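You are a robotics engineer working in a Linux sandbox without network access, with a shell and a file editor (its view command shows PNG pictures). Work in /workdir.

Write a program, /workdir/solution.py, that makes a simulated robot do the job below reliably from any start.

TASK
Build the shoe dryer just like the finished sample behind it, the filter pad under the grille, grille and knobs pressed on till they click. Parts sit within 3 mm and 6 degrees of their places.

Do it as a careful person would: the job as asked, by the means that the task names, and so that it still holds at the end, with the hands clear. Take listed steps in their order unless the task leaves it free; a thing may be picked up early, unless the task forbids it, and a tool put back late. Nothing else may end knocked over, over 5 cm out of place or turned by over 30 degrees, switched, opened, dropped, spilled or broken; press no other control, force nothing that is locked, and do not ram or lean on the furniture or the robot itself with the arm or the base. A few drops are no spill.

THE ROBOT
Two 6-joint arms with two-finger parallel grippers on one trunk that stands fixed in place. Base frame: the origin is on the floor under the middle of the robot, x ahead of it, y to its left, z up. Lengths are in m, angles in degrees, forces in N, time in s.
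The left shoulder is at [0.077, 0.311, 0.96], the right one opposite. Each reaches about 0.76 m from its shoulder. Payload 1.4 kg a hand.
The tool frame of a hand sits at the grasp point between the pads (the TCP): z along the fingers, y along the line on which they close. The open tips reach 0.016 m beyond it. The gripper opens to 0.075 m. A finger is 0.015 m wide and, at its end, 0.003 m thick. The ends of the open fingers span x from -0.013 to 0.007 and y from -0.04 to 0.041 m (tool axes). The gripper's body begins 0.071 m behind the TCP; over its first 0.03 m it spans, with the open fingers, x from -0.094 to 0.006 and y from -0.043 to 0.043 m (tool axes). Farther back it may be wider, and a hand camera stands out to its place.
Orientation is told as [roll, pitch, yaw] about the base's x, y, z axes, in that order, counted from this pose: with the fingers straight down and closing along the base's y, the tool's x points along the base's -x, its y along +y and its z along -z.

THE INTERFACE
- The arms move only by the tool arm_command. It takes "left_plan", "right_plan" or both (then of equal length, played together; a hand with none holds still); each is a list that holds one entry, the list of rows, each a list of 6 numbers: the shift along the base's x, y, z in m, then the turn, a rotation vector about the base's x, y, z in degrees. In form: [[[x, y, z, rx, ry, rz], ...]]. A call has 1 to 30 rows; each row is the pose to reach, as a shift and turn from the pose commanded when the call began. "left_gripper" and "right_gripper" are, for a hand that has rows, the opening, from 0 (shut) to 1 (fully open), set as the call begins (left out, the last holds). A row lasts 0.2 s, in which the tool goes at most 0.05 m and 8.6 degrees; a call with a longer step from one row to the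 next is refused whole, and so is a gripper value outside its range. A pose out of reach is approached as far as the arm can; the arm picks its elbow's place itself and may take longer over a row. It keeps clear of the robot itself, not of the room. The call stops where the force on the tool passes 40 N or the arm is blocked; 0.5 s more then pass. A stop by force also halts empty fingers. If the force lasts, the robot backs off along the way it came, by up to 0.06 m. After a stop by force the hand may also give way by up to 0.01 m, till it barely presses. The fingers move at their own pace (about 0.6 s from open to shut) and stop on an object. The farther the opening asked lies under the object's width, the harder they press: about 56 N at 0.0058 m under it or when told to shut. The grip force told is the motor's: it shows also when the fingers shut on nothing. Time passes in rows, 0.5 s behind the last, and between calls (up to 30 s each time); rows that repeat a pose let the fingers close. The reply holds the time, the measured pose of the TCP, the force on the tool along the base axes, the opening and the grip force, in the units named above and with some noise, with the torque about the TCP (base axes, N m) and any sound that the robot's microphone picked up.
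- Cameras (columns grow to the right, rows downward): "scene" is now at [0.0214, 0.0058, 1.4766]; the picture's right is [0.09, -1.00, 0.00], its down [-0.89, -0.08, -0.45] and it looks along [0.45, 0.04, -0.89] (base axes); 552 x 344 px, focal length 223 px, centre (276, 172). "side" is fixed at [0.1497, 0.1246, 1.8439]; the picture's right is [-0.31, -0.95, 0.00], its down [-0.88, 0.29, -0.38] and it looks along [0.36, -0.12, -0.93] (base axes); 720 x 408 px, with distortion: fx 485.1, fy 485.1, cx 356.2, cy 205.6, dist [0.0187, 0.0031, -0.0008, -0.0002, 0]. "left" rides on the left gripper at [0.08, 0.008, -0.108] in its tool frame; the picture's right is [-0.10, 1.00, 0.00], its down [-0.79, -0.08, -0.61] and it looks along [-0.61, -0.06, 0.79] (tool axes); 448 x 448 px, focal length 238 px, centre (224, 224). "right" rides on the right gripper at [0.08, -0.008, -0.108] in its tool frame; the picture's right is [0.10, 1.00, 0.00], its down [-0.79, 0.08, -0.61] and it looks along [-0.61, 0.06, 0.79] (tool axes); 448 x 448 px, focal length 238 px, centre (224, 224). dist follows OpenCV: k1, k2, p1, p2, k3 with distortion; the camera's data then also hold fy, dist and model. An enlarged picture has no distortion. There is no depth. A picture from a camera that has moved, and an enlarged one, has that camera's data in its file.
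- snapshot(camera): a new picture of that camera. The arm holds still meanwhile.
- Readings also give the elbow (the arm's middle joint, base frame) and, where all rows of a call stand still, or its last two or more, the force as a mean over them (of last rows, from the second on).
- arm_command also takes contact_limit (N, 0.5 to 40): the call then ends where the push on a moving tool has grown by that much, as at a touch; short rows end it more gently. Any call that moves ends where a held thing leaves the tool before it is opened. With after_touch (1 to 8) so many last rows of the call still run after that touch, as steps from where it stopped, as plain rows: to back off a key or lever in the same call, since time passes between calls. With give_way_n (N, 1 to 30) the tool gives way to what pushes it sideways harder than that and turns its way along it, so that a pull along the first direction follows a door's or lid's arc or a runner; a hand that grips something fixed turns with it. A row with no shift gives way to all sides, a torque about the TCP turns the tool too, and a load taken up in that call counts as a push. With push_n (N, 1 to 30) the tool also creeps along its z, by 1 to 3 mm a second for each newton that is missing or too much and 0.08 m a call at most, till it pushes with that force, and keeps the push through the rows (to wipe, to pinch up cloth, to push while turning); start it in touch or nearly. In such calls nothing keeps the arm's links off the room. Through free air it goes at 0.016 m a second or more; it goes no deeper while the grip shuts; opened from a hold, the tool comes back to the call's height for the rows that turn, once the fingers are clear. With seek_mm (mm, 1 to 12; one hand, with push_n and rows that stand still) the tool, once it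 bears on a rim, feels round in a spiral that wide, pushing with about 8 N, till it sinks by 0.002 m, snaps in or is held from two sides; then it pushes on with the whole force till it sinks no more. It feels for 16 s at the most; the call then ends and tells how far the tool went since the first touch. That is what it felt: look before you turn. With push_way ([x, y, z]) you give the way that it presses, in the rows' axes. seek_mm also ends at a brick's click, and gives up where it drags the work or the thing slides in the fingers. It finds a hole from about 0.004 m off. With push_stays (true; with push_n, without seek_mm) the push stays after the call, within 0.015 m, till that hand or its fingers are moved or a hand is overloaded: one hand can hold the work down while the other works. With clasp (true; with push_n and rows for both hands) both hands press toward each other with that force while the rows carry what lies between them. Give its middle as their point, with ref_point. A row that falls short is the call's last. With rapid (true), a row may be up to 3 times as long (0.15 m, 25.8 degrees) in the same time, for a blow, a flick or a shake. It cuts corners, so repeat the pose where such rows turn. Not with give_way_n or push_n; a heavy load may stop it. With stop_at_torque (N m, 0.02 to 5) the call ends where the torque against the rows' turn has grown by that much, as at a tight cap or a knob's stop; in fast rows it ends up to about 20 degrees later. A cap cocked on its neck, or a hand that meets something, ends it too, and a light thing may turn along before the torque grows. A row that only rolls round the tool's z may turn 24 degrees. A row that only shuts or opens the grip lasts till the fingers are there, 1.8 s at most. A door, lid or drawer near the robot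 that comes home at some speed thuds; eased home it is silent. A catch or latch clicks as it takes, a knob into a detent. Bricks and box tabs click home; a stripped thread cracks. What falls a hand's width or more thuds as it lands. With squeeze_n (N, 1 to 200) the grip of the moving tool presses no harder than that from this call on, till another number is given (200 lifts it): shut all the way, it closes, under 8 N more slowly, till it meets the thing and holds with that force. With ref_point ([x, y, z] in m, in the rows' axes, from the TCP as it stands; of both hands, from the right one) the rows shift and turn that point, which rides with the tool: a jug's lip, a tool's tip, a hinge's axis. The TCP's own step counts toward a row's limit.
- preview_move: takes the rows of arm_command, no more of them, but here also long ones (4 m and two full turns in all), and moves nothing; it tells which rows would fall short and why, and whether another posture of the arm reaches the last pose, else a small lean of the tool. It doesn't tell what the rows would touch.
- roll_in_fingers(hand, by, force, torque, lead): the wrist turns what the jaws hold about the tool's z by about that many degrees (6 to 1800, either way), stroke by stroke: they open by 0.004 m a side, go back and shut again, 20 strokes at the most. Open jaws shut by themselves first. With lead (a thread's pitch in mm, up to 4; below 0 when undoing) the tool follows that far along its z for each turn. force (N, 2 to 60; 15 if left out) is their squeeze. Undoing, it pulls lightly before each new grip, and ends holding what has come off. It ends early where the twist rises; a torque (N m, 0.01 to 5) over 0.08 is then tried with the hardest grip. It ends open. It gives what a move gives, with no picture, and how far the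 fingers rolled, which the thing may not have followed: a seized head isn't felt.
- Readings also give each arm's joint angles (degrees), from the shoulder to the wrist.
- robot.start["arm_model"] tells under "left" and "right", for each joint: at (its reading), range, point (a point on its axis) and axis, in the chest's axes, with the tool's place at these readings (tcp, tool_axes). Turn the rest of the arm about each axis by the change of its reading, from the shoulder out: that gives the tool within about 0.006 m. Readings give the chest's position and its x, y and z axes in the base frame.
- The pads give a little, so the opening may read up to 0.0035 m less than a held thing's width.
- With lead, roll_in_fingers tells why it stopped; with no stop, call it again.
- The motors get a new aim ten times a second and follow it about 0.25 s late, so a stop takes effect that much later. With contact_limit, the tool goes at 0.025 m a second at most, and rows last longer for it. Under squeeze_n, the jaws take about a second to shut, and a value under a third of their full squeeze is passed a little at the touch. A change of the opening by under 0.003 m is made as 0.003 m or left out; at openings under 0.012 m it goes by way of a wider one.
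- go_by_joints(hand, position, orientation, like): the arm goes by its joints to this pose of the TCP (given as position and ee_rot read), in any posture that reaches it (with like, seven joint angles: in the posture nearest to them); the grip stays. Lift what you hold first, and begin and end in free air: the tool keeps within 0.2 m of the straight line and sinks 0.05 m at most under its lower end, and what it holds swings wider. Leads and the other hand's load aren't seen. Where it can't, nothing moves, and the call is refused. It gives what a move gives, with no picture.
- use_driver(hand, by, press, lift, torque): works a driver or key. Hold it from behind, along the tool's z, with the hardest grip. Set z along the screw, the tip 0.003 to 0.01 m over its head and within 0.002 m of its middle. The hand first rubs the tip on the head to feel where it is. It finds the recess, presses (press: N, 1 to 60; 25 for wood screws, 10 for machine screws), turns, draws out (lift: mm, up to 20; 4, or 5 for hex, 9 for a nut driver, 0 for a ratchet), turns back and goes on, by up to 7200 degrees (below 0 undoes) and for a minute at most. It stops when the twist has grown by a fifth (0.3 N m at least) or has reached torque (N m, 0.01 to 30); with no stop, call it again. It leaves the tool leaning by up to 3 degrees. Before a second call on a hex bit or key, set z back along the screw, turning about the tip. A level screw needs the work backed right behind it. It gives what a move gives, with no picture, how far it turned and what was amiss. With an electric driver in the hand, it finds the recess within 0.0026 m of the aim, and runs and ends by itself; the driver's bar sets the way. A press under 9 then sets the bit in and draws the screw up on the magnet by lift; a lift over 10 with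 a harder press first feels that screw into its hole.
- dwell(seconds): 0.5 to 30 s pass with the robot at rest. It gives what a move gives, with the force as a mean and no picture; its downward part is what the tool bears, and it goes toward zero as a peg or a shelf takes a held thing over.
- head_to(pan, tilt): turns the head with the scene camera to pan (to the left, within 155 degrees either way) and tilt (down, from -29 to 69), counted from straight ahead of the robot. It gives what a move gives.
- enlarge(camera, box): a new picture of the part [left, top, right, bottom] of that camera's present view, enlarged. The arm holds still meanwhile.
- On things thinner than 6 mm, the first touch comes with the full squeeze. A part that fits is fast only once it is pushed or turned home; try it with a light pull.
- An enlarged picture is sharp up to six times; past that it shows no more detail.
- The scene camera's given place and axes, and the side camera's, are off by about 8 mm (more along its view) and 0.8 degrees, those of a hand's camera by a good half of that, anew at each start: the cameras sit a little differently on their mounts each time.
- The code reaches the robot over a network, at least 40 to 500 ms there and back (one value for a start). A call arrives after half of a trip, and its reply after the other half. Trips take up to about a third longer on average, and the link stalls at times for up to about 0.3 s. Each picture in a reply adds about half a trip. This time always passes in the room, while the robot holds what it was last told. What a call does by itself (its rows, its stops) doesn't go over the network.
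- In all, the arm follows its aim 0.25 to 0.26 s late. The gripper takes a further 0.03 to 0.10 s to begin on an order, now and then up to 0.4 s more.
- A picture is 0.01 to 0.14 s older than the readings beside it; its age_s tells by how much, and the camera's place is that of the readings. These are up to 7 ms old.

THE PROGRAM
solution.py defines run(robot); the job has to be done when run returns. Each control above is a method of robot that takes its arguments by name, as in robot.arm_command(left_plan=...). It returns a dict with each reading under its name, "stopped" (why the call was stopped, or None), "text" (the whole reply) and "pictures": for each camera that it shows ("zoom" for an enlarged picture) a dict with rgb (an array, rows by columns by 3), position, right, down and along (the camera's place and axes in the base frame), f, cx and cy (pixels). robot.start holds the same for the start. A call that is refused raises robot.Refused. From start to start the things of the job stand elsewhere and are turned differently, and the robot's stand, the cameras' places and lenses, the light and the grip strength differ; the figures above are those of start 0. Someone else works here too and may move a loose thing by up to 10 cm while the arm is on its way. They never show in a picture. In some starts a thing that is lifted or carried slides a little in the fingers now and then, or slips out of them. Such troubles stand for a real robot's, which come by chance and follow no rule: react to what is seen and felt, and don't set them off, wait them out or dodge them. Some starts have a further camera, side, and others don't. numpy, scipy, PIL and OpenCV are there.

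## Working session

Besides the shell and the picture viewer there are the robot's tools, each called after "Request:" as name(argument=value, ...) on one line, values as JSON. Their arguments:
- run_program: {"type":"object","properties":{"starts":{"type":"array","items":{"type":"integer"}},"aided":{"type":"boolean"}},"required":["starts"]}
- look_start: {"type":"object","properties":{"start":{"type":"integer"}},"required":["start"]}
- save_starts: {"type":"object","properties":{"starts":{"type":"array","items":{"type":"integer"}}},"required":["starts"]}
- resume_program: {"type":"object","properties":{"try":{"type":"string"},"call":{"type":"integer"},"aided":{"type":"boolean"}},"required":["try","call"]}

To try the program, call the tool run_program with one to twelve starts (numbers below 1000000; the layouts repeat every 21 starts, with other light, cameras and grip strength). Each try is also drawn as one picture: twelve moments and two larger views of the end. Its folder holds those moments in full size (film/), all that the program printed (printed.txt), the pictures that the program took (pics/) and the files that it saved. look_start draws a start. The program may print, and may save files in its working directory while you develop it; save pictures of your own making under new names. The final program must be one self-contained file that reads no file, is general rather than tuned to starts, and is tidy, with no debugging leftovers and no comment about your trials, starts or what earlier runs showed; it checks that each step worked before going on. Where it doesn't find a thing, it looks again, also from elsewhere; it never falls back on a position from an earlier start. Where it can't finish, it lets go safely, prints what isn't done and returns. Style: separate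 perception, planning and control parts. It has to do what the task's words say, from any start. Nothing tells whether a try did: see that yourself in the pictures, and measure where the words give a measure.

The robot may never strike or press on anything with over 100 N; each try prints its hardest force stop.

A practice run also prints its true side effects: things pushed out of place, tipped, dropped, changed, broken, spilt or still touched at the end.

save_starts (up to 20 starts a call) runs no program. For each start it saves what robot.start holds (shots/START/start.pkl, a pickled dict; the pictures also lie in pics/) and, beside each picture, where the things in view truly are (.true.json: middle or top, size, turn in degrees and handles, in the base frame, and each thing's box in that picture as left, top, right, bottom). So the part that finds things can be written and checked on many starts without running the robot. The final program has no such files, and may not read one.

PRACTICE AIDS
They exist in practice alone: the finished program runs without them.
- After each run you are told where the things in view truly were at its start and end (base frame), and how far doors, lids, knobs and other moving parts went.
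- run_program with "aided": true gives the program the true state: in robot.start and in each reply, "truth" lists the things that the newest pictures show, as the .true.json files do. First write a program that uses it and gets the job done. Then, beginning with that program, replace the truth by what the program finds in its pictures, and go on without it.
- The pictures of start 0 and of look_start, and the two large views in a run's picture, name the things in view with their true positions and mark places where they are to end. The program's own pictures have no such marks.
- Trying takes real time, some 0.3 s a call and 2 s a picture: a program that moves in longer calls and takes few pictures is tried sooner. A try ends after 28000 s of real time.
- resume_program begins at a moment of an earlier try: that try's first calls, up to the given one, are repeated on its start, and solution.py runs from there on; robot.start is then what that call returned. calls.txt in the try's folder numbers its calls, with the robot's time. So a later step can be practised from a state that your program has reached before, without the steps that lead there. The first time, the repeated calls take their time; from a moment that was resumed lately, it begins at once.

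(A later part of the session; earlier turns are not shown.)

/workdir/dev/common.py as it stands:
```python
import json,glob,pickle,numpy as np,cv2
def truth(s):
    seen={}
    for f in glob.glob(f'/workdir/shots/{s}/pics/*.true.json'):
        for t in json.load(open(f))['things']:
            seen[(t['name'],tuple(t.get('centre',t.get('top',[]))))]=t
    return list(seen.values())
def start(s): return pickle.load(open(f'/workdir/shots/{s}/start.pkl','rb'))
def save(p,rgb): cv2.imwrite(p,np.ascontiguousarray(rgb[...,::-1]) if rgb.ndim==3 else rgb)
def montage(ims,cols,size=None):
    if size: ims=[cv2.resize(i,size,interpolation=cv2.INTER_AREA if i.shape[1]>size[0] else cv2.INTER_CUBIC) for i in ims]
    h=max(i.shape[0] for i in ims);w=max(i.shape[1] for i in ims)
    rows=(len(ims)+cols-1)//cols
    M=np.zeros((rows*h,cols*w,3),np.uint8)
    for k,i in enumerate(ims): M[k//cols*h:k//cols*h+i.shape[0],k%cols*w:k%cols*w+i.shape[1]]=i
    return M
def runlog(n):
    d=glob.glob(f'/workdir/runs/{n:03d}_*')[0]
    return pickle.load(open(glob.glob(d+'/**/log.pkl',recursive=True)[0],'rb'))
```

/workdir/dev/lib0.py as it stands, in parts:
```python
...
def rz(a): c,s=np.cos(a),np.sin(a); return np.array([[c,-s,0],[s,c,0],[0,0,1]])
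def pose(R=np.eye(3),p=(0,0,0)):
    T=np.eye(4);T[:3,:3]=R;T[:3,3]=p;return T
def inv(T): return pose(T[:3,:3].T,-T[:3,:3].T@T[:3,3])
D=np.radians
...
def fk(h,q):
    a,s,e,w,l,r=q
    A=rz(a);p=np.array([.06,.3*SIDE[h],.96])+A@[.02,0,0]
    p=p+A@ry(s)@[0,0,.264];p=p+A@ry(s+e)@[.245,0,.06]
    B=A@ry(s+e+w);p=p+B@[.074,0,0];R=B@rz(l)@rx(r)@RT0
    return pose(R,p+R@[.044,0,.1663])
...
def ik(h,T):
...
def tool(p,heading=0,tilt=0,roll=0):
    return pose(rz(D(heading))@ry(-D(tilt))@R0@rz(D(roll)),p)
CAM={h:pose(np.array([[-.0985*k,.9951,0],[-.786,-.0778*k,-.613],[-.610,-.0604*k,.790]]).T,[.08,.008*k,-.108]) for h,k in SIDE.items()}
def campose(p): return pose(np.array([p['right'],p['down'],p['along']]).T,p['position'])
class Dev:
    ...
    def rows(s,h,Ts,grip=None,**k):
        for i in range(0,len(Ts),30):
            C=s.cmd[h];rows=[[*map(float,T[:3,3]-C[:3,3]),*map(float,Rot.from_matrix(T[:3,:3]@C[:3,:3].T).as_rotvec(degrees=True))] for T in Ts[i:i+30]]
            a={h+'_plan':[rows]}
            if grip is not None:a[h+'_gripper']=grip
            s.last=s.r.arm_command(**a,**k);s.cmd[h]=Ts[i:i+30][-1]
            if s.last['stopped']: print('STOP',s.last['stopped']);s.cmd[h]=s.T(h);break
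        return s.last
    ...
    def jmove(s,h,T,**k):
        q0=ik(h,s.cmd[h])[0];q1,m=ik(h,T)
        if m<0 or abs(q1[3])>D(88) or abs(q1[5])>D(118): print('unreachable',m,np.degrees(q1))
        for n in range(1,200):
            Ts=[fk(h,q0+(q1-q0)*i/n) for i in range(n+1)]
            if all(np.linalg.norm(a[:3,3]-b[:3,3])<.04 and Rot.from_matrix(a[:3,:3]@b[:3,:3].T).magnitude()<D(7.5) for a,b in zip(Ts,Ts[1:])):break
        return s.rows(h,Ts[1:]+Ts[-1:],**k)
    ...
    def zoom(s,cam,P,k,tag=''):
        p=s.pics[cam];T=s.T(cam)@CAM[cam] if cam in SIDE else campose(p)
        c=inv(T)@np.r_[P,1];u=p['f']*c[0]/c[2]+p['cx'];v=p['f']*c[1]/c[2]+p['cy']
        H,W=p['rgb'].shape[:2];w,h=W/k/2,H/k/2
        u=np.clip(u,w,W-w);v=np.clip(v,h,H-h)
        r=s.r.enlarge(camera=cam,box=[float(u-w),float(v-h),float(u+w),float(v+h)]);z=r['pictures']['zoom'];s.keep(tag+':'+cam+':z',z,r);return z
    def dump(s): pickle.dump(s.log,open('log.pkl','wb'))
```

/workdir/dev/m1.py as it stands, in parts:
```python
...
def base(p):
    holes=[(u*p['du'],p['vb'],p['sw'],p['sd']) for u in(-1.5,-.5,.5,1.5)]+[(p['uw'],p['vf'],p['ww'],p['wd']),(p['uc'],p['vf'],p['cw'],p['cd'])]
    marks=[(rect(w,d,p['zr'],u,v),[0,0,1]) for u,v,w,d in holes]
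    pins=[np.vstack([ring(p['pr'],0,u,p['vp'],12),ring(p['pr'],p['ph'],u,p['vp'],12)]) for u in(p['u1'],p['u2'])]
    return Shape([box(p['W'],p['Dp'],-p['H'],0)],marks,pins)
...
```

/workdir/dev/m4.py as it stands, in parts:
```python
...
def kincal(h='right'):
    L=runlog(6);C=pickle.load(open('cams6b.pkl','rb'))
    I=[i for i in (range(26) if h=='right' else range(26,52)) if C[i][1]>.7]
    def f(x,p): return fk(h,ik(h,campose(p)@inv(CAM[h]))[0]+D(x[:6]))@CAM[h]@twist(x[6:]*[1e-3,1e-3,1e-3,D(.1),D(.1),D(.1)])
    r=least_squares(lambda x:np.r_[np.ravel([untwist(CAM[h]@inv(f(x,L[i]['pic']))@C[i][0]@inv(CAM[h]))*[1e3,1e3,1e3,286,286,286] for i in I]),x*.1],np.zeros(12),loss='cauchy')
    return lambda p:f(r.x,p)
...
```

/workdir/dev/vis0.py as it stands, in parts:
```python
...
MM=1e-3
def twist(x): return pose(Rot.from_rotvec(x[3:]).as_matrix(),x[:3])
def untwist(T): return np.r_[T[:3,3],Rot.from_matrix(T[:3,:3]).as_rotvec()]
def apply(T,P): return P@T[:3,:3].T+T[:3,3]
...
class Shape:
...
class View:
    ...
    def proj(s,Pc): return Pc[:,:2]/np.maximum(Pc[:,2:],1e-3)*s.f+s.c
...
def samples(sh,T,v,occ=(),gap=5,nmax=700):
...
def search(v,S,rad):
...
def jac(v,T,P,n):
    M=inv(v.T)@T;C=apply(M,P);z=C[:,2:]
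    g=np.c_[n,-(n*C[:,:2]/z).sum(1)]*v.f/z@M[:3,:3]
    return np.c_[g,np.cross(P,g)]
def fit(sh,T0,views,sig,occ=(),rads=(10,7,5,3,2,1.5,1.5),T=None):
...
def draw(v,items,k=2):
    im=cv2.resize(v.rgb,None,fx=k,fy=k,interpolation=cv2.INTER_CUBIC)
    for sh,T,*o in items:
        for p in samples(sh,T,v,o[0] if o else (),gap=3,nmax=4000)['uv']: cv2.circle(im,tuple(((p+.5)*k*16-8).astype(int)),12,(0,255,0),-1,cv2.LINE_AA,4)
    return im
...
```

View /workdir/v/a.png

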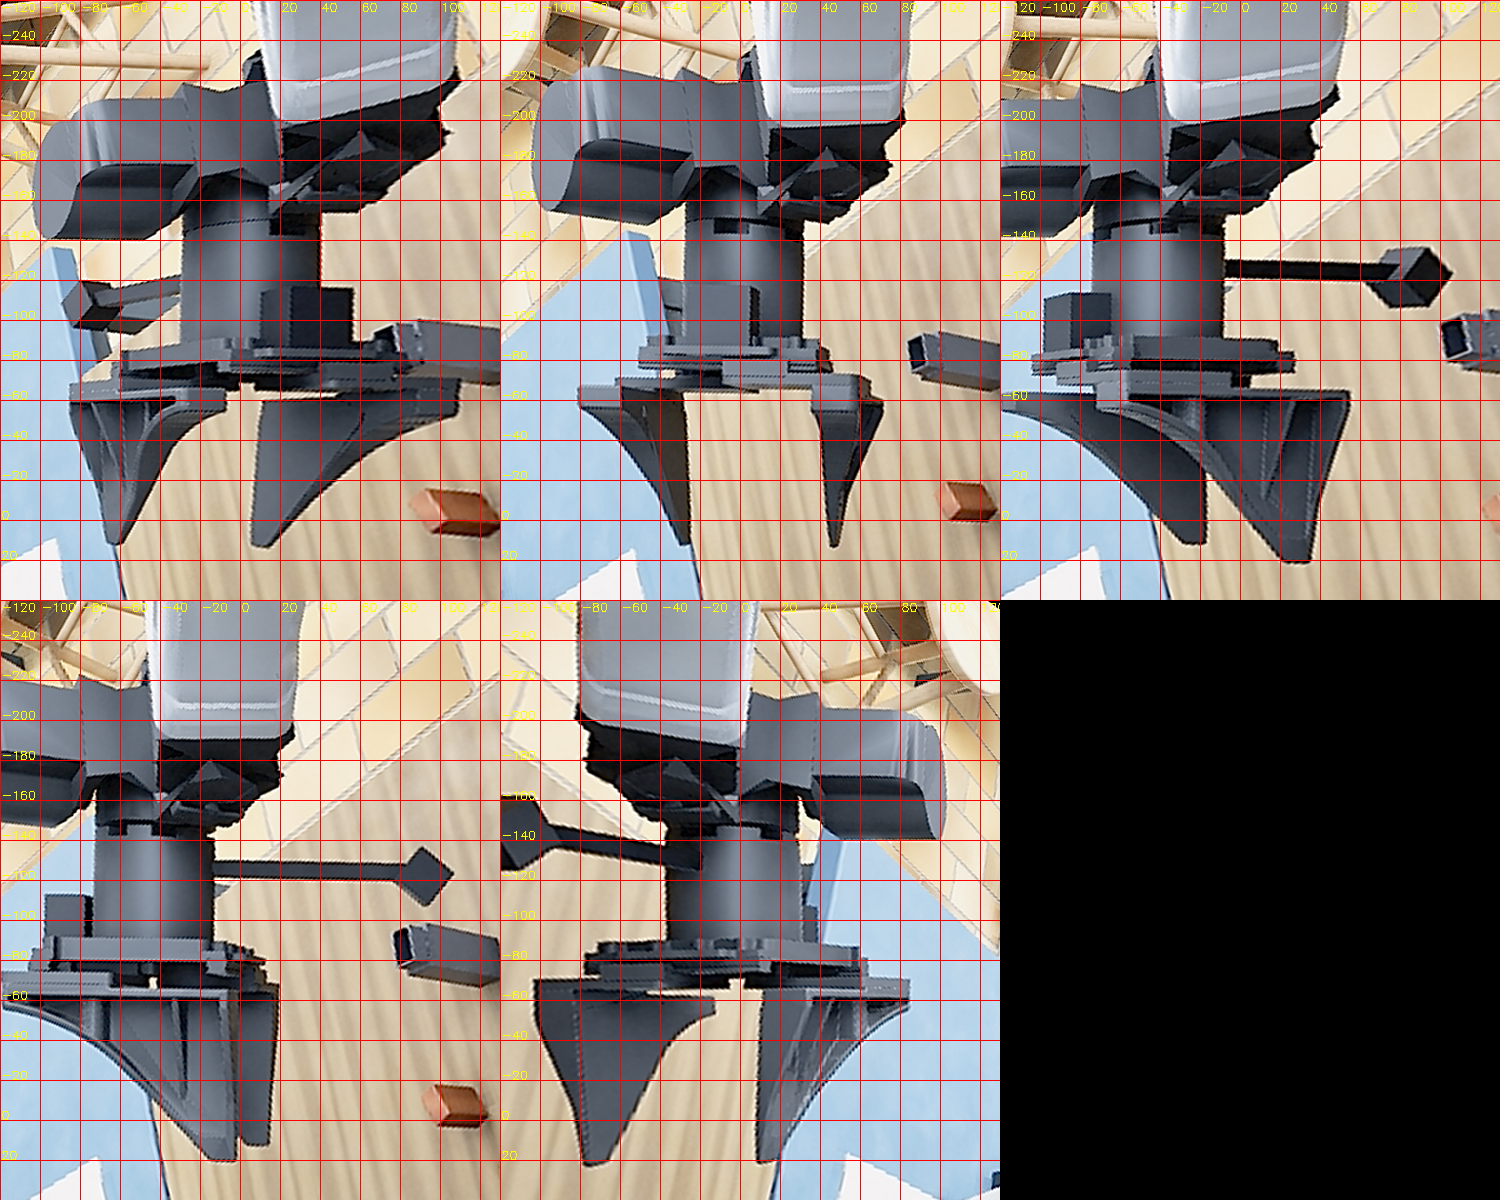

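View /workdir/v/b.png

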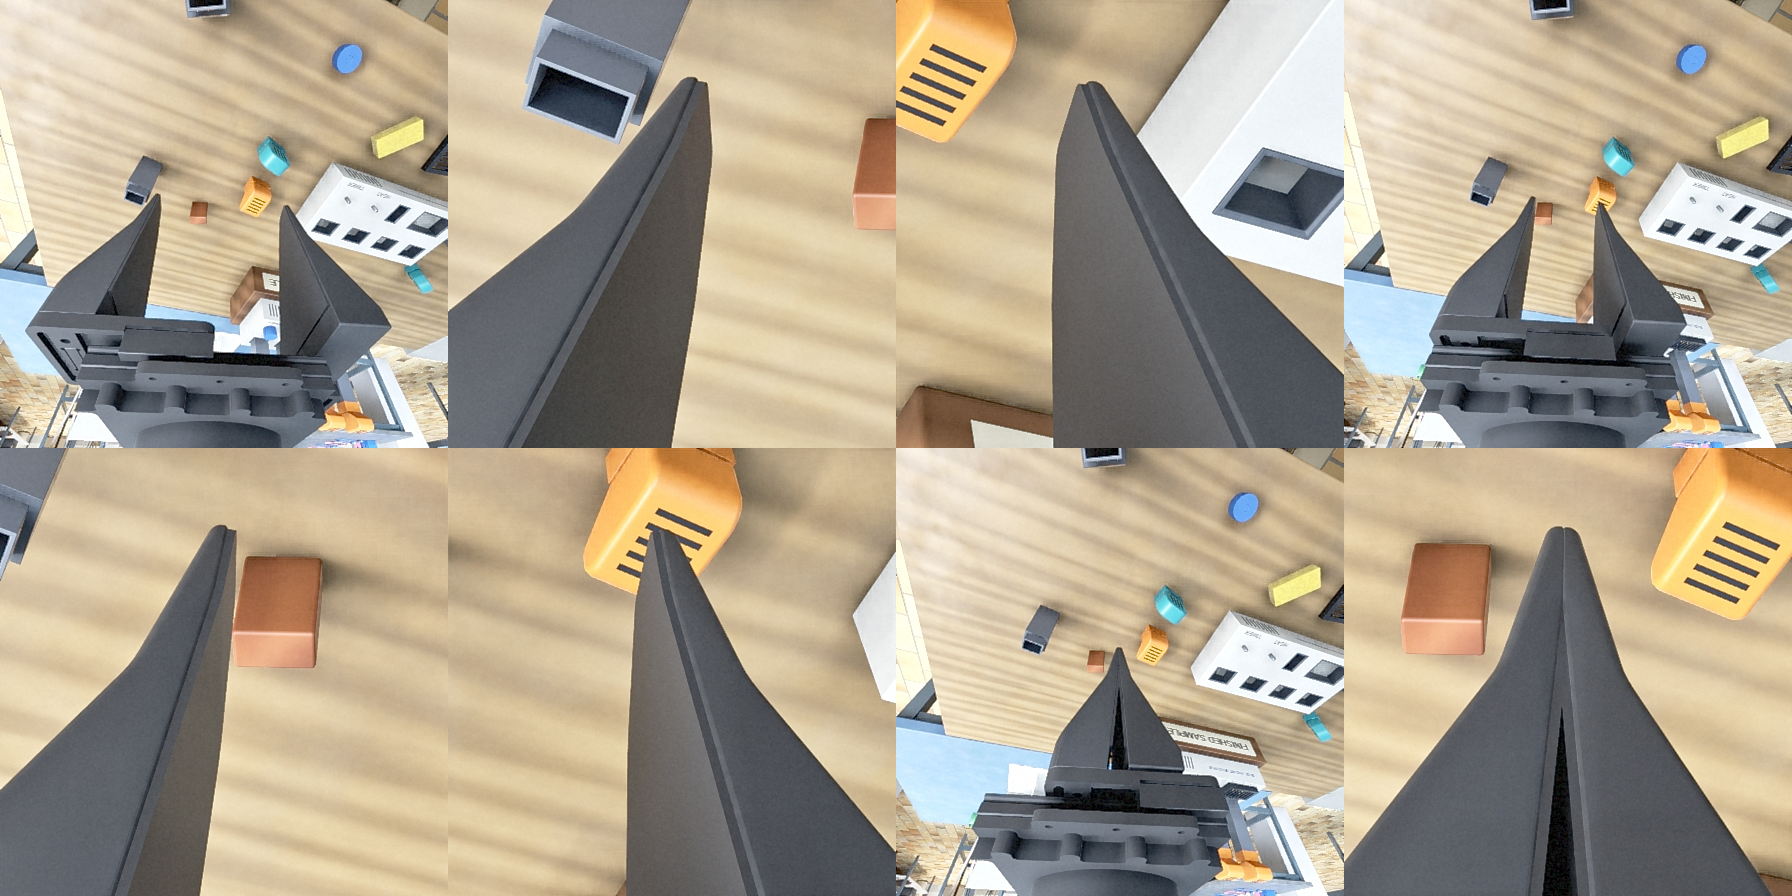

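```bash
cd /workdir/dev; cat > m8.py <<'EOF'
from m4 import *
L=runlog(8)
def lvl(z,x0,x1,y0,y1): return np.array([[x0,y0,z],[x1,y0,z],[x1,y1,z],[x0,y1,z]],float)
def fingers(p,w):
    a=lvl(p['z0'],p['xa'],p['xb'],0,p['t0']);b=lvl(p['z1'],p['xc'],p['xd'],p['g1'],p['t1']);c=lvl(-40,p['xe'],p['xf'],p['g2'],p['t2'])
    out=[]
    for s in(-1,1):
        for P in(np.vstack([a,b]),np.vstack([b,c])): out.append((P+[0,w/2,0])*[1,s,1])
    return Shape([],[],out)
par=dict(z0=16,xa=-6,xb=6,t0=2.5,z1=-12,xc=-28,xd=6,g1=.6,t1=7.5,xe=-52,xf=6,g2=1.5,t2=20)
C=CAM['right']@twist(np.array([1.9,-1.6,-3.,-4.2,-2.5,-2.8])*[1e-3,1e-3,1e-3,D(.1),D(.1),D(.1)])
obs=[(View(l['pic'],C),l['read']['right_grip_width']*1000) for l in L if l['tag'].startswith('own') and l['tag'].endswith(':z')]
print([w for v,w in obs])
T=np.eye(4);free=[k for k in par if k not in('z0',)]
for it,rad in enumerate([14,14,10,10,7,7,5,5,3,3,2,2,2,2]):
    H=np.diag(np.r_[[1/.002**2]*3,[1/D(.1)**2]*3,[.5]*len(free)]);b=np.zeros(len(H))
    for v,w in obs:
        sh=fingers(par,w);dV=[(fingers({**par,k:par[k]+.01},w).V-sh.V)/.01 for k in free]
        S=samples(sh,T,v);off,ww=search(v,S,rad);J=jac(v,T,S['P'],S['n']);e=sh.E[S['e']];t=S['t'][:,None]
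        J=np.c_[J,np.array([((x[e[:,0]]*(1-t)+x[e[:,1]]*t)*J[:,:3]).sum(1) for x in dV]).T];ww=ww/(1+(off/rad)**2)**2*(S['P'][:,2]>-.039)
        H+=J.T@(J*ww[:,None]);b+=J.T@(ww*off)
    x=np.linalg.solve(H,b);T=T@twist(x[:6])
    for k,d in zip(free,x[6:]):par[k]=round(float(par[k]+d),2)
print(par,untwist(T)*[1e3,1e3,1e3,57,57,57])
save('/workdir/v/a.png',montage([draw(v,[(fingers(par,w),T)],1) for v,w in obs],5,(380,380)))
EOF
python3 m8.py
```

```text
[75.1, 75.1, 38.1, 38.1, 0.0]
{'z0': 16, 'xa': -11.19, 'xb': 0.3, 't0': 2.72, 'z1': -12.2, 'xc': -27.69, 'xd': 5.24, 'g1': -0.27, 't1': 5.96, 'xe': -40.79, 'xf': 8.29, 'g2': 1.21, 't2': 17.42} [ 4.2833  0.0475 -3.0934  0.001   5.8748  0.1479]
```

View /workdir/v/a.png

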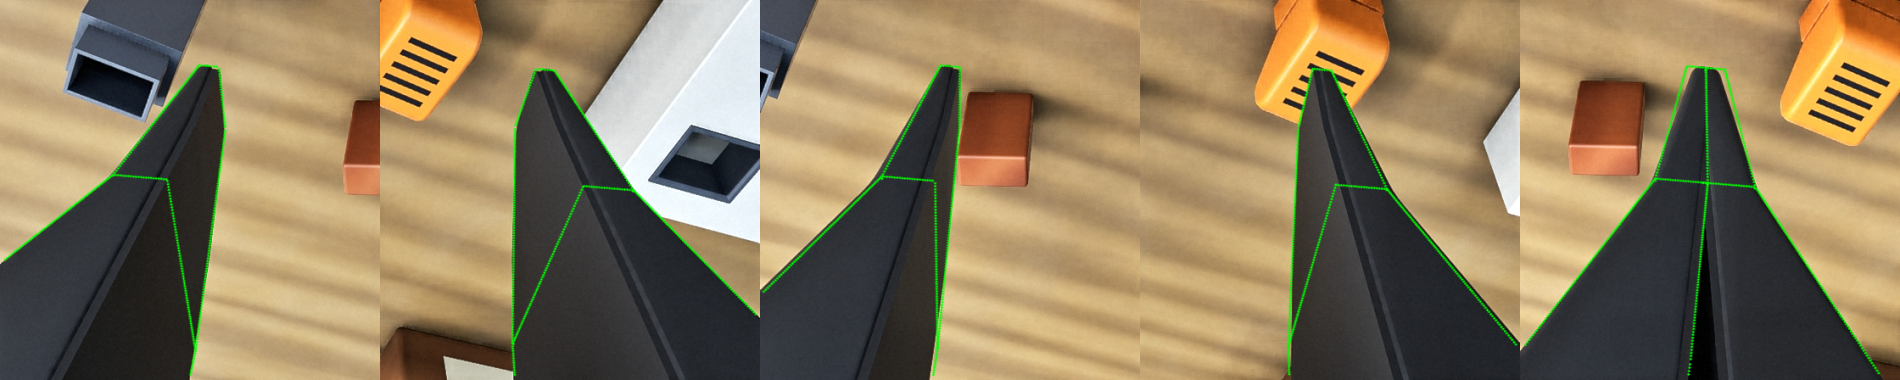

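```bash
cd /workdir/dev; python3 - <<'EOF'
s=open('m8.py').read()
s=s.replace("print([w for v,w in obs])","obs=obs[:4]")
s=s.replace("[1/.002**2]*3,[1/D(.1)**2]*3,[.5]*len(free)]);b=np.zeros(len(H))","[1/.0001**2,1/.002**2,1/.0001**2],[1/D(.01)**2]*2,1/D(.2)**2,[.5]*len(free)]);b=np.zeros(len(H));b[:6]=-H[:6,:6]@untwist(T)")
s=s.replace("[14,14,10,10,7,7,5,5,3,3,2,2,2,2]","[14,14,14,10,10,10,7,7,5,5,3,3,2,2,2,2,2,2]")
open('m8.py','w').write(s)
EOF
python3 m8.py
```

```text
{'z0': 16, 'xa': -3.22, 'xb': 4.12, 't0': 3.98, 'z1': -5.8, 'xc': -21.32, 'xd': 3.44, 'g1': -0.03, 't1': 7.01, 'xe': -70.3, 'xf': 7.84, 'g2': 6.37, 't2': 16.5} [ 0.0031 -0.0286 -0.0744  0.0129  0.0003 -0.1993]
```

View /workdir/v/a.png

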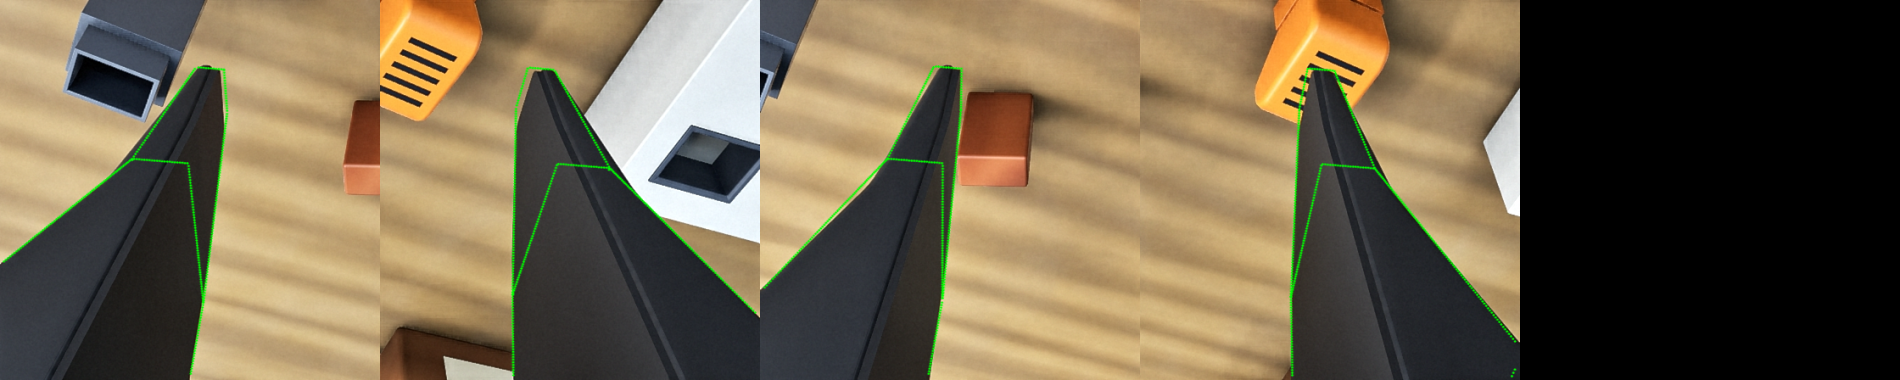

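```bash
cd /workdir/dev; cat > m9.py <<'EOF'
from m4 import *
from scipy.optimize import least_squares
L=runlog(8)
C=CAM['right']@twist(np.array([1.9,-1.6,-3.,-4.2,-2.5,-2.8])*[1e-3,1e-3,1e-3,D(.1),D(.1),D(.1)])
print(C[:3,3])
obs=[(View(l['pic'],C),l['read']['right_grip_width']*1000) for l in L if l['tag'].startswith('own') and l['tag'].endswith(':z')]
pts={'front':[(260,83),(183,85),(236,83),(202,82)],'back':[(265,150),(161,150),None,(189,144)],'kink':[(125,214),(297,230),(131,215),(302,233)]}
for k,uv in pts.items():
    def res(x):
        return np.ravel([v.proj(apply(inv(C),np.array([[x[0],x[3]+s*(w/2+x[1]),x[2]]])*MM))[0]-np.array(p)+.5 for (v,w),s,p in zip(obs,(-1,1,-1,1),uv) if p]+[[x[3]*.1,0]])
    r=least_squares(res,[0,0,0,0]);print(k,r.x,r.fun.round(1))
EOF
python3 m9.py
```

```text
[ 0.0833 -0.0064 -0.1094]
front [ 5.7501 -0.084  12.8405  0.0692] [-0.6 -0.  -0.5 -1.5  0.6 -0.3  0.5  1.8  0.   0. ]
back [-4.9445  0.1895 14.2485  0.0606] [ 0.  -0.   0.3 -3.7 -0.3  3.7  0.   0. ]
kink [  3.8502   8.4386 -11.619    0.1303] [ 2.2  0.5  2.3  1.3 -2.3  0.2 -2.2 -2.   0.   0. ]
```

```bash
cd /workdir/dev; python3 - <<'EOF'
s=open('m8.py').read()
s=s.replace("a=lvl(p['z0'],p['xa'],p['xb'],0,p['t0']);","a=lvl(p['z0'],p['xa'],p['xb'],0,p['t0']);a[[0,3],2]=p['zb'];")
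s=s.replace("par=dict(z0=16,xa=-6,xb=6,t0=2.5,z1=-12,xc=-28,xd=6,g1=.6,t1=7.5,xe=-52,xf=6,g2=1.5,t2=20)","par=dict(z0=13,zb=14,xa=-5,xb=5.7,t0=2.5,z1=-11.6,xc=-24,xd=4,g1=.6,t1=8.4,xe=-47,xf=4,g2=1.5,t2=20)")
s=s.replace("if k not in('z0',)","if k not in('g2',)")
open('m8.py','w').write(s)
EOF
python3 m8.py
```

```text
{'z0': 13.17, 'zb': 13.41, 'xa': -5.32, 'xb': 5.98, 't0': 2.94, 'z1': -2.66, 'xc': -19.92, 'xd': 1.78, 'g1': 0.14, 't1': 7.4, 'xe': -47.41, 'xf': 8.8, 'g2': 1.5, 't2': 15.52} [-0.0001  0.0425  0.0063  0.0132  0.0004 -0.0353]
```

View /workdir/v/a.png

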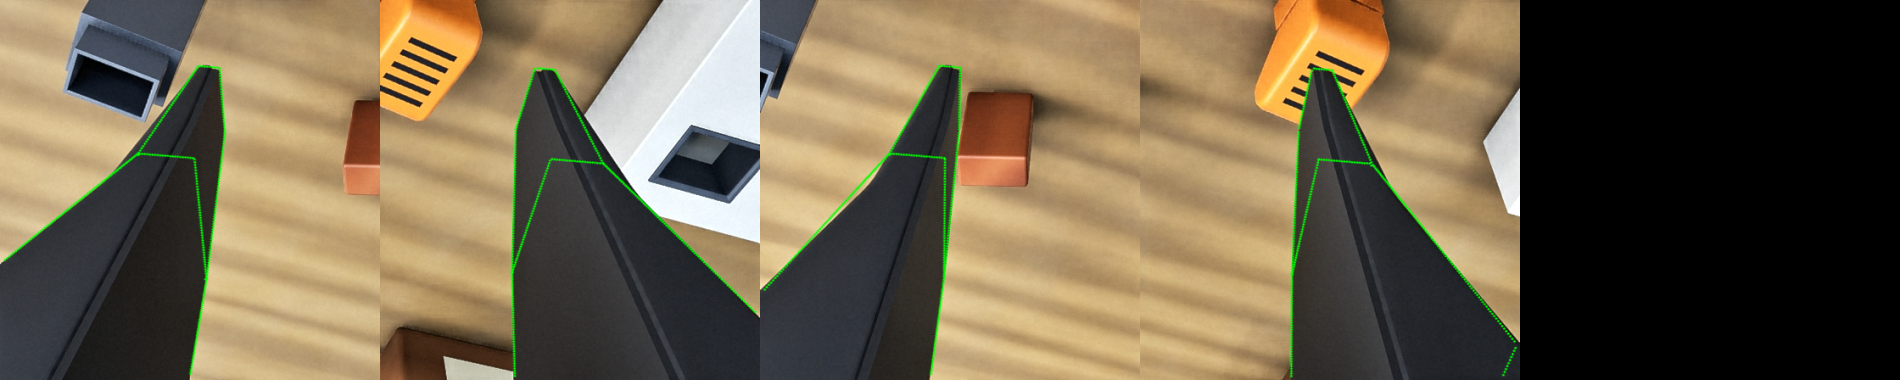

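```bash
cd /workdir/dev; cat > e5.py <<'EOF'
def run(robot):
    d=Dev(robot);h='right';B=np.array([.52,-.02,.79])
    T=tool([.53,-.04,.90],heading=0,tilt=30);d.jmove(h,tool([.45,-.1,.97],heading=0,tilt=30));d.jmove(h,T);q0=ik(h,T)[0]
    for j in range(6):
        st=D([.15,.25,.25,.4,.4,.5][j])
        for k in (4,3,2,1,0,-1,-2,-3,-2,-1,0,1,2,3):
            q=q0.copy();q[j]+=k*st;d.rows(h,[fk(h,q)]);d.zoom(h,B,1.5,f'j{j}')
    rng=np.random.default_rng(0)
    for mode in('dither','loop'):
        for n in range(8):
            G=T.copy();G[:3,3]+=rng.uniform(-.006,.006,3);qg=ik(h,G)[0]
            if mode=='dither':
                amp=D([.45,.7,.7,.8,.8,.8]);d.rows(h,[fk(h,qg+amp*a*(-1)**i) for i,a in enumerate((1.3,1.15,1,.85,.7,.55,.4,.25,0))])
                print(mode,((d.T(h)-G)[:3,3]*1000).round(1),np.degrees(d.q(h)-qg).round(1))
            else:
                C=G.copy();es=[]
                for i in range(5):
                    d.rows(h,[C]);e=(G-d.T(h))[:3,3];es.append(np.linalg.norm(e*1000).round(1));C=C.copy();C[:3,3]+=e*.8
                print(mode,es)
            d.zoom(h,B,1.5,mode)
    d.dump()
EOF
cat lib0.py e5.py > ../solution.py
```

```text
(no output)
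```

Request:
run_program(starts=[0])

```text
start 0: the program ran to its end; ended at 193 s after 234 calls; force stops 0; side effects: none; picture: runs/009_start0/film.png
truly, at the start (base frame, m): long duct middle [0.531, 0.485, 0.807], turned 52.0 degrees; long duct middle [0.343, -0.328, 0.807], turned -67.0 degrees; short duct middle [0.517, 0.231, 0.787], turned -39.0 degrees; short duct middle [0.558, -0.366, 0.787], turned 82.0 degrees; shoe nozzle middle [0.549, -0.191, 0.763], turned 82.0 degrees; shoe nozzle middle [0.576, 0.348, 0.763], turned 89.0 degrees; mitten nozzle middle [0.627, 0.24, 0.769], turned 59.0 degrees; mitten nozzle middle [0.472, -0.196, 0.769], turned 73.0 degrees; filter pad middle [0.395, -0.033, 0.749], turned -42.0 degrees; cedar block middle [0.61, -0.271, 0.762], turned 17.0 degrees; filter grille middle [0.384, 0.065, 0.746], turned -172.0 degrees; heat knob middle [0.375, 0.139, 0.749], turned -58.0 degrees; timer knob middle [0.339, -0.163, 0.749], turned -98.0 degrees
truly, at the end (base frame, m): long duct middle [0.531, 0.485, 0.807], turned 52.0 degrees; long duct middle [0.343, -0.328, 0.807], turned -67.0 degrees; short duct middle [0.517, 0.231, 0.787], turned -39.0 degrees; short duct middle [0.558, -0.366, 0.787], turned 82.0 degrees; shoe nozzle middle [0.549, -0.191, 0.763], turned 82.0 degrees; shoe nozzle middle [0.576, 0.348, 0.763], turned 89.0 degrees; mitten nozzle middle [0.627, 0.24, 0.769], turned 59.0 degrees; mitten nozzle middle [0.472, -0.196, 0.769], turned 73.0 degrees; filter pad middle [0.395, -0.033, 0.749], turned -42.0 degrees; cedar block middle [0.61, -0.271, 0.762], turned 17.0 degrees; filter grille middle [0.384, 0.065, 0.746], turned -172.0 degrees; heat knob middle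 [0.375, 0.139, 0.749], turned -58.0 degrees; timer knob middle [0.339, -0.163, 0.749], turned -98.0 degrees; dryer base middle [0.52, 0.03, 0.771], turned -90.0 degrees
dither [0.6 1.  0.3] [ 0.1  0.2 -0.5  0.2 -0.1  0.1]
dither [ 0.4  0.2 -1.4] [ 0.   0.3 -0.1 -0.  -0.1  0. ]
dither [ 0.3 -0.3 -0.3] [-0.1  0.1 -0.2  0.2  0.   0. ]
dither [ 0.1 -0.1 -1.5] [-0.   0.2 -0.1  0.1  0.1  0. ]
dither [ 0.   0.6 -0.3] [ 0.  -0.   0.1 -0.3 -0.1 -0.1]
dither [ 0.7  0.6 -1.7] [ 0.1  0.3 -0.1 -0.2 -0.2  0.1]
dither [ 0.5  0.4 -0.8] [ 0.1  0.4 -0.6  0.3 -0.2  0. ]
dither [ 0.   0.9 -0.2] [ 0.2  0.1 -0.2  0.  -0.2  0. ]
loop [np.float64(2.4), np.float64(2.4), np.float64(2.1), np.float64(1.3), np.float64(0.9)]
loop [np.float64(1.4), np.float64(1.7), np.float64(1.6), np.float64(0.7), np.float64(0.6)]
loop [np.float64(5.7), np.float64(0.6), np.float64(1.3), np.float64(1.1), np.float64(0.4)]
loop [np.float64(2.7), np.float64(2.3), np.float64(1.4), np.float64(0.5), np.float64(2.0)]
loop [np.float64(4.6), np.float64(3.1), np.float64(3.6), np.float64(2.1), np.float64(3.4)]
loop [np.float64(3.9), np.float64(2.8), np.float64(0.3), np.float64(0.3), np.float64(0.3)]
loop [np.float64(1.8), np.float64(1.2), np.float64(1.1), np.float64(1.0), np.float64(0.9)]
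loop [np.float64(2.0), np.float64(2.4), np.float64(0.4), np.float64(0.3), np.float64(0.3)]
```

```bash
cd /workdir/dev; cat > m10.py <<'EOF'
from m4 import *
from m1 import base
PB={'du': 62.0, 'vb': 30.24, 'sw': 38.29, 'sd': 30.17, 'uw': -70.08, 'vf': -31.35, 'ww': 66.84, 'wd': 38.86, 'uc': -0.04, 'cw': 22.52, 'cd': 34.63, 'zr': 0.36, 'pr': 2.81, 'ph': 11.84, 'vp': -31.38, 'u1': 48.13, 'u2': 98.09, 'W': 249.58, 'Dp': 123.07, 'H': 49.78}
if __name__=='__main__':
    L=runlog(9);cam=kincal();sh=base(PB);TB=pose(rz(-np.pi/2),[.52,.03,.79]);h='right';rows={}
    for l in L:
        v=View(l['pic'],cam(l['pic']));F=fit(sh,TB,[v],[.01]*3+[.02]*3,rads=(6,4,3,2,1.5))
        Ct=TB@inv(F['T'])@v.T;Tr=campose(l['pic'])@inv(CAM[h]);Tt=Tr@CAM[h]@inv(v.T)@Ct@inv(CAM[h])
        rows.setdefault(l['tag'].split(':')[0],[]).append((ik(h,l['cmd'][h])[0],ik(h,Tr)[0],ik(h,Tt)[0],(Tt-Tr)[:3,3]*1000,F['q']))
    np.set_printoptions(precision=2)
    for k,R in rows.items():
        c,r,t,e,q=[np.array(x) for x in zip(*R)]
        if k[0]=='j':
            j=int(k[1]);z=c[4,j];print(k,'cmd ',np.degrees(c[:,j]-z));print('   read',np.degrees(r[:,j]-z));print('   t-r ',np.degrees(t[:,j]-r[:,j]))
        else: print(k,e.T)
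EOF
python3 m10.py
```

```text
j0 cmd  [ 0.6   0.45  0.3   0.15  0.   -0.15 -0.3  -0.45 -0.3  -0.15  0.    0.15  0.3   0.45]
   read [ 0.31  0.22  0.16  0.09  0.01 -0.15 -0.27 -0.44 -0.38 -0.26 -0.19 -0.07 -0.02  0.2 ]
   t-r  [-0.37 -0.28 -0.21 -0.15 -0.09 -0.14 -0.12 -0.1  -0.16 -0.28 -0.37 -0.4  -0.41 -0.39]
j1 cmd  [ 1.    0.75  0.5   0.25  0.   -0.25 -0.5  -0.75 -0.5  -0.25  0.    0.25  0.5   0.75]
   read [ 0.64  0.72  0.74  0.73  0.67  0.47 -0.17 -0.22 -0.26 -0.23 -0.25 -0.13  0.35  0.5 ]
   t-r  [-0.29 -0.27 -0.28 -0.26 -0.18 -0.15 -0.15 -0.11 -0.08 -0.1  -0.11 -0.21 -0.21 -0.26]
j2 cmd  [ 1.    0.75  0.5   0.25  0.   -0.25 -0.5  -0.75 -0.5  -0.25  0.    0.25  0.5   0.75]
   read [ 1.3   0.22  0.17 -0.16 -0.17 -0.93 -0.82 -0.86 -0.71 -0.27 -0.14  0.62  0.54  0.98]
   t-r  [0.89 0.56 0.45 0.31 0.34 0.37 0.22 0.24 0.21 0.28 0.2  0.44 0.41 0.36]
j3 cmd  [ 1.6  1.2  0.8  0.4  0.  -0.4 -0.8 -1.2 -0.8 -0.4  0.   0.4  0.8  1.2]
   read [ 0.68  1.47  0.85  0.98  0.26 -0.07 -0.51 -0.41 -0.8  -0.6  -0.08  0.29  0.56  0.8 ]
   t-r  [-0.4  -0.31 -0.13  0.02 -0.11  0.01 -0.14 -0.35  0.03 -0.02 -0.05 -0.29 -0.32 -0.2 ]
j4 cmd  [ 1.6  1.2  0.8  0.4  0.  -0.4 -0.8 -1.2 -0.8 -0.4  0.   0.4  0.8  1.2]
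   read [ 1.31  1.3   1.09  0.58  0.34 -0.22 -0.22 -0.91 -0.88 -0.41  0.01  0.18  0.51  1.07]
   t-r  [0.26 0.31 0.3  0.29 0.31 0.37 0.35 0.37 0.33 0.32 0.33 0.31 0.25 0.32]
j5 cmd  [ 2.   1.5  1.   0.5  0.  -0.5 -1.  -1.5 -1.  -0.5  0.   0.5  1.   1.5]
   read [ 1.75  1.7   1.34  0.83  0.45  0.04 -0.57 -1.01 -1.01 -0.7  -0.2   0.32  0.83  1.24]
   t-r  [-0.22 -0.19 -0.23 -0.19 -0.23 -0.2  -0.19 -0.21 -0.2  -0.27 -0.23 -0.25 -0.24 -0.21]
dither [[-0.12 -0.26 -0.   -0.07 -0.08 -0.27  0.06  0.03]
 [-2.2  -1.57 -2.09 -2.07 -2.   -1.15 -1.97 -2.02]
 [-0.28 -0.33 -0.15 -0.41 -0.36 -0.2  -0.6   0.12]]
loop [[-0.62 -0.03 -0.54 -0.07  0.27 -0.52 -0.61 -0.73]
 [-1.3  -2.07 -1.12 -2.01 -2.21 -0.41 -0.52 -0.72]
 [ 0.28 -0.1  -0.3  -0.34 -0.47 -0.33  0.03  0.05]]
```

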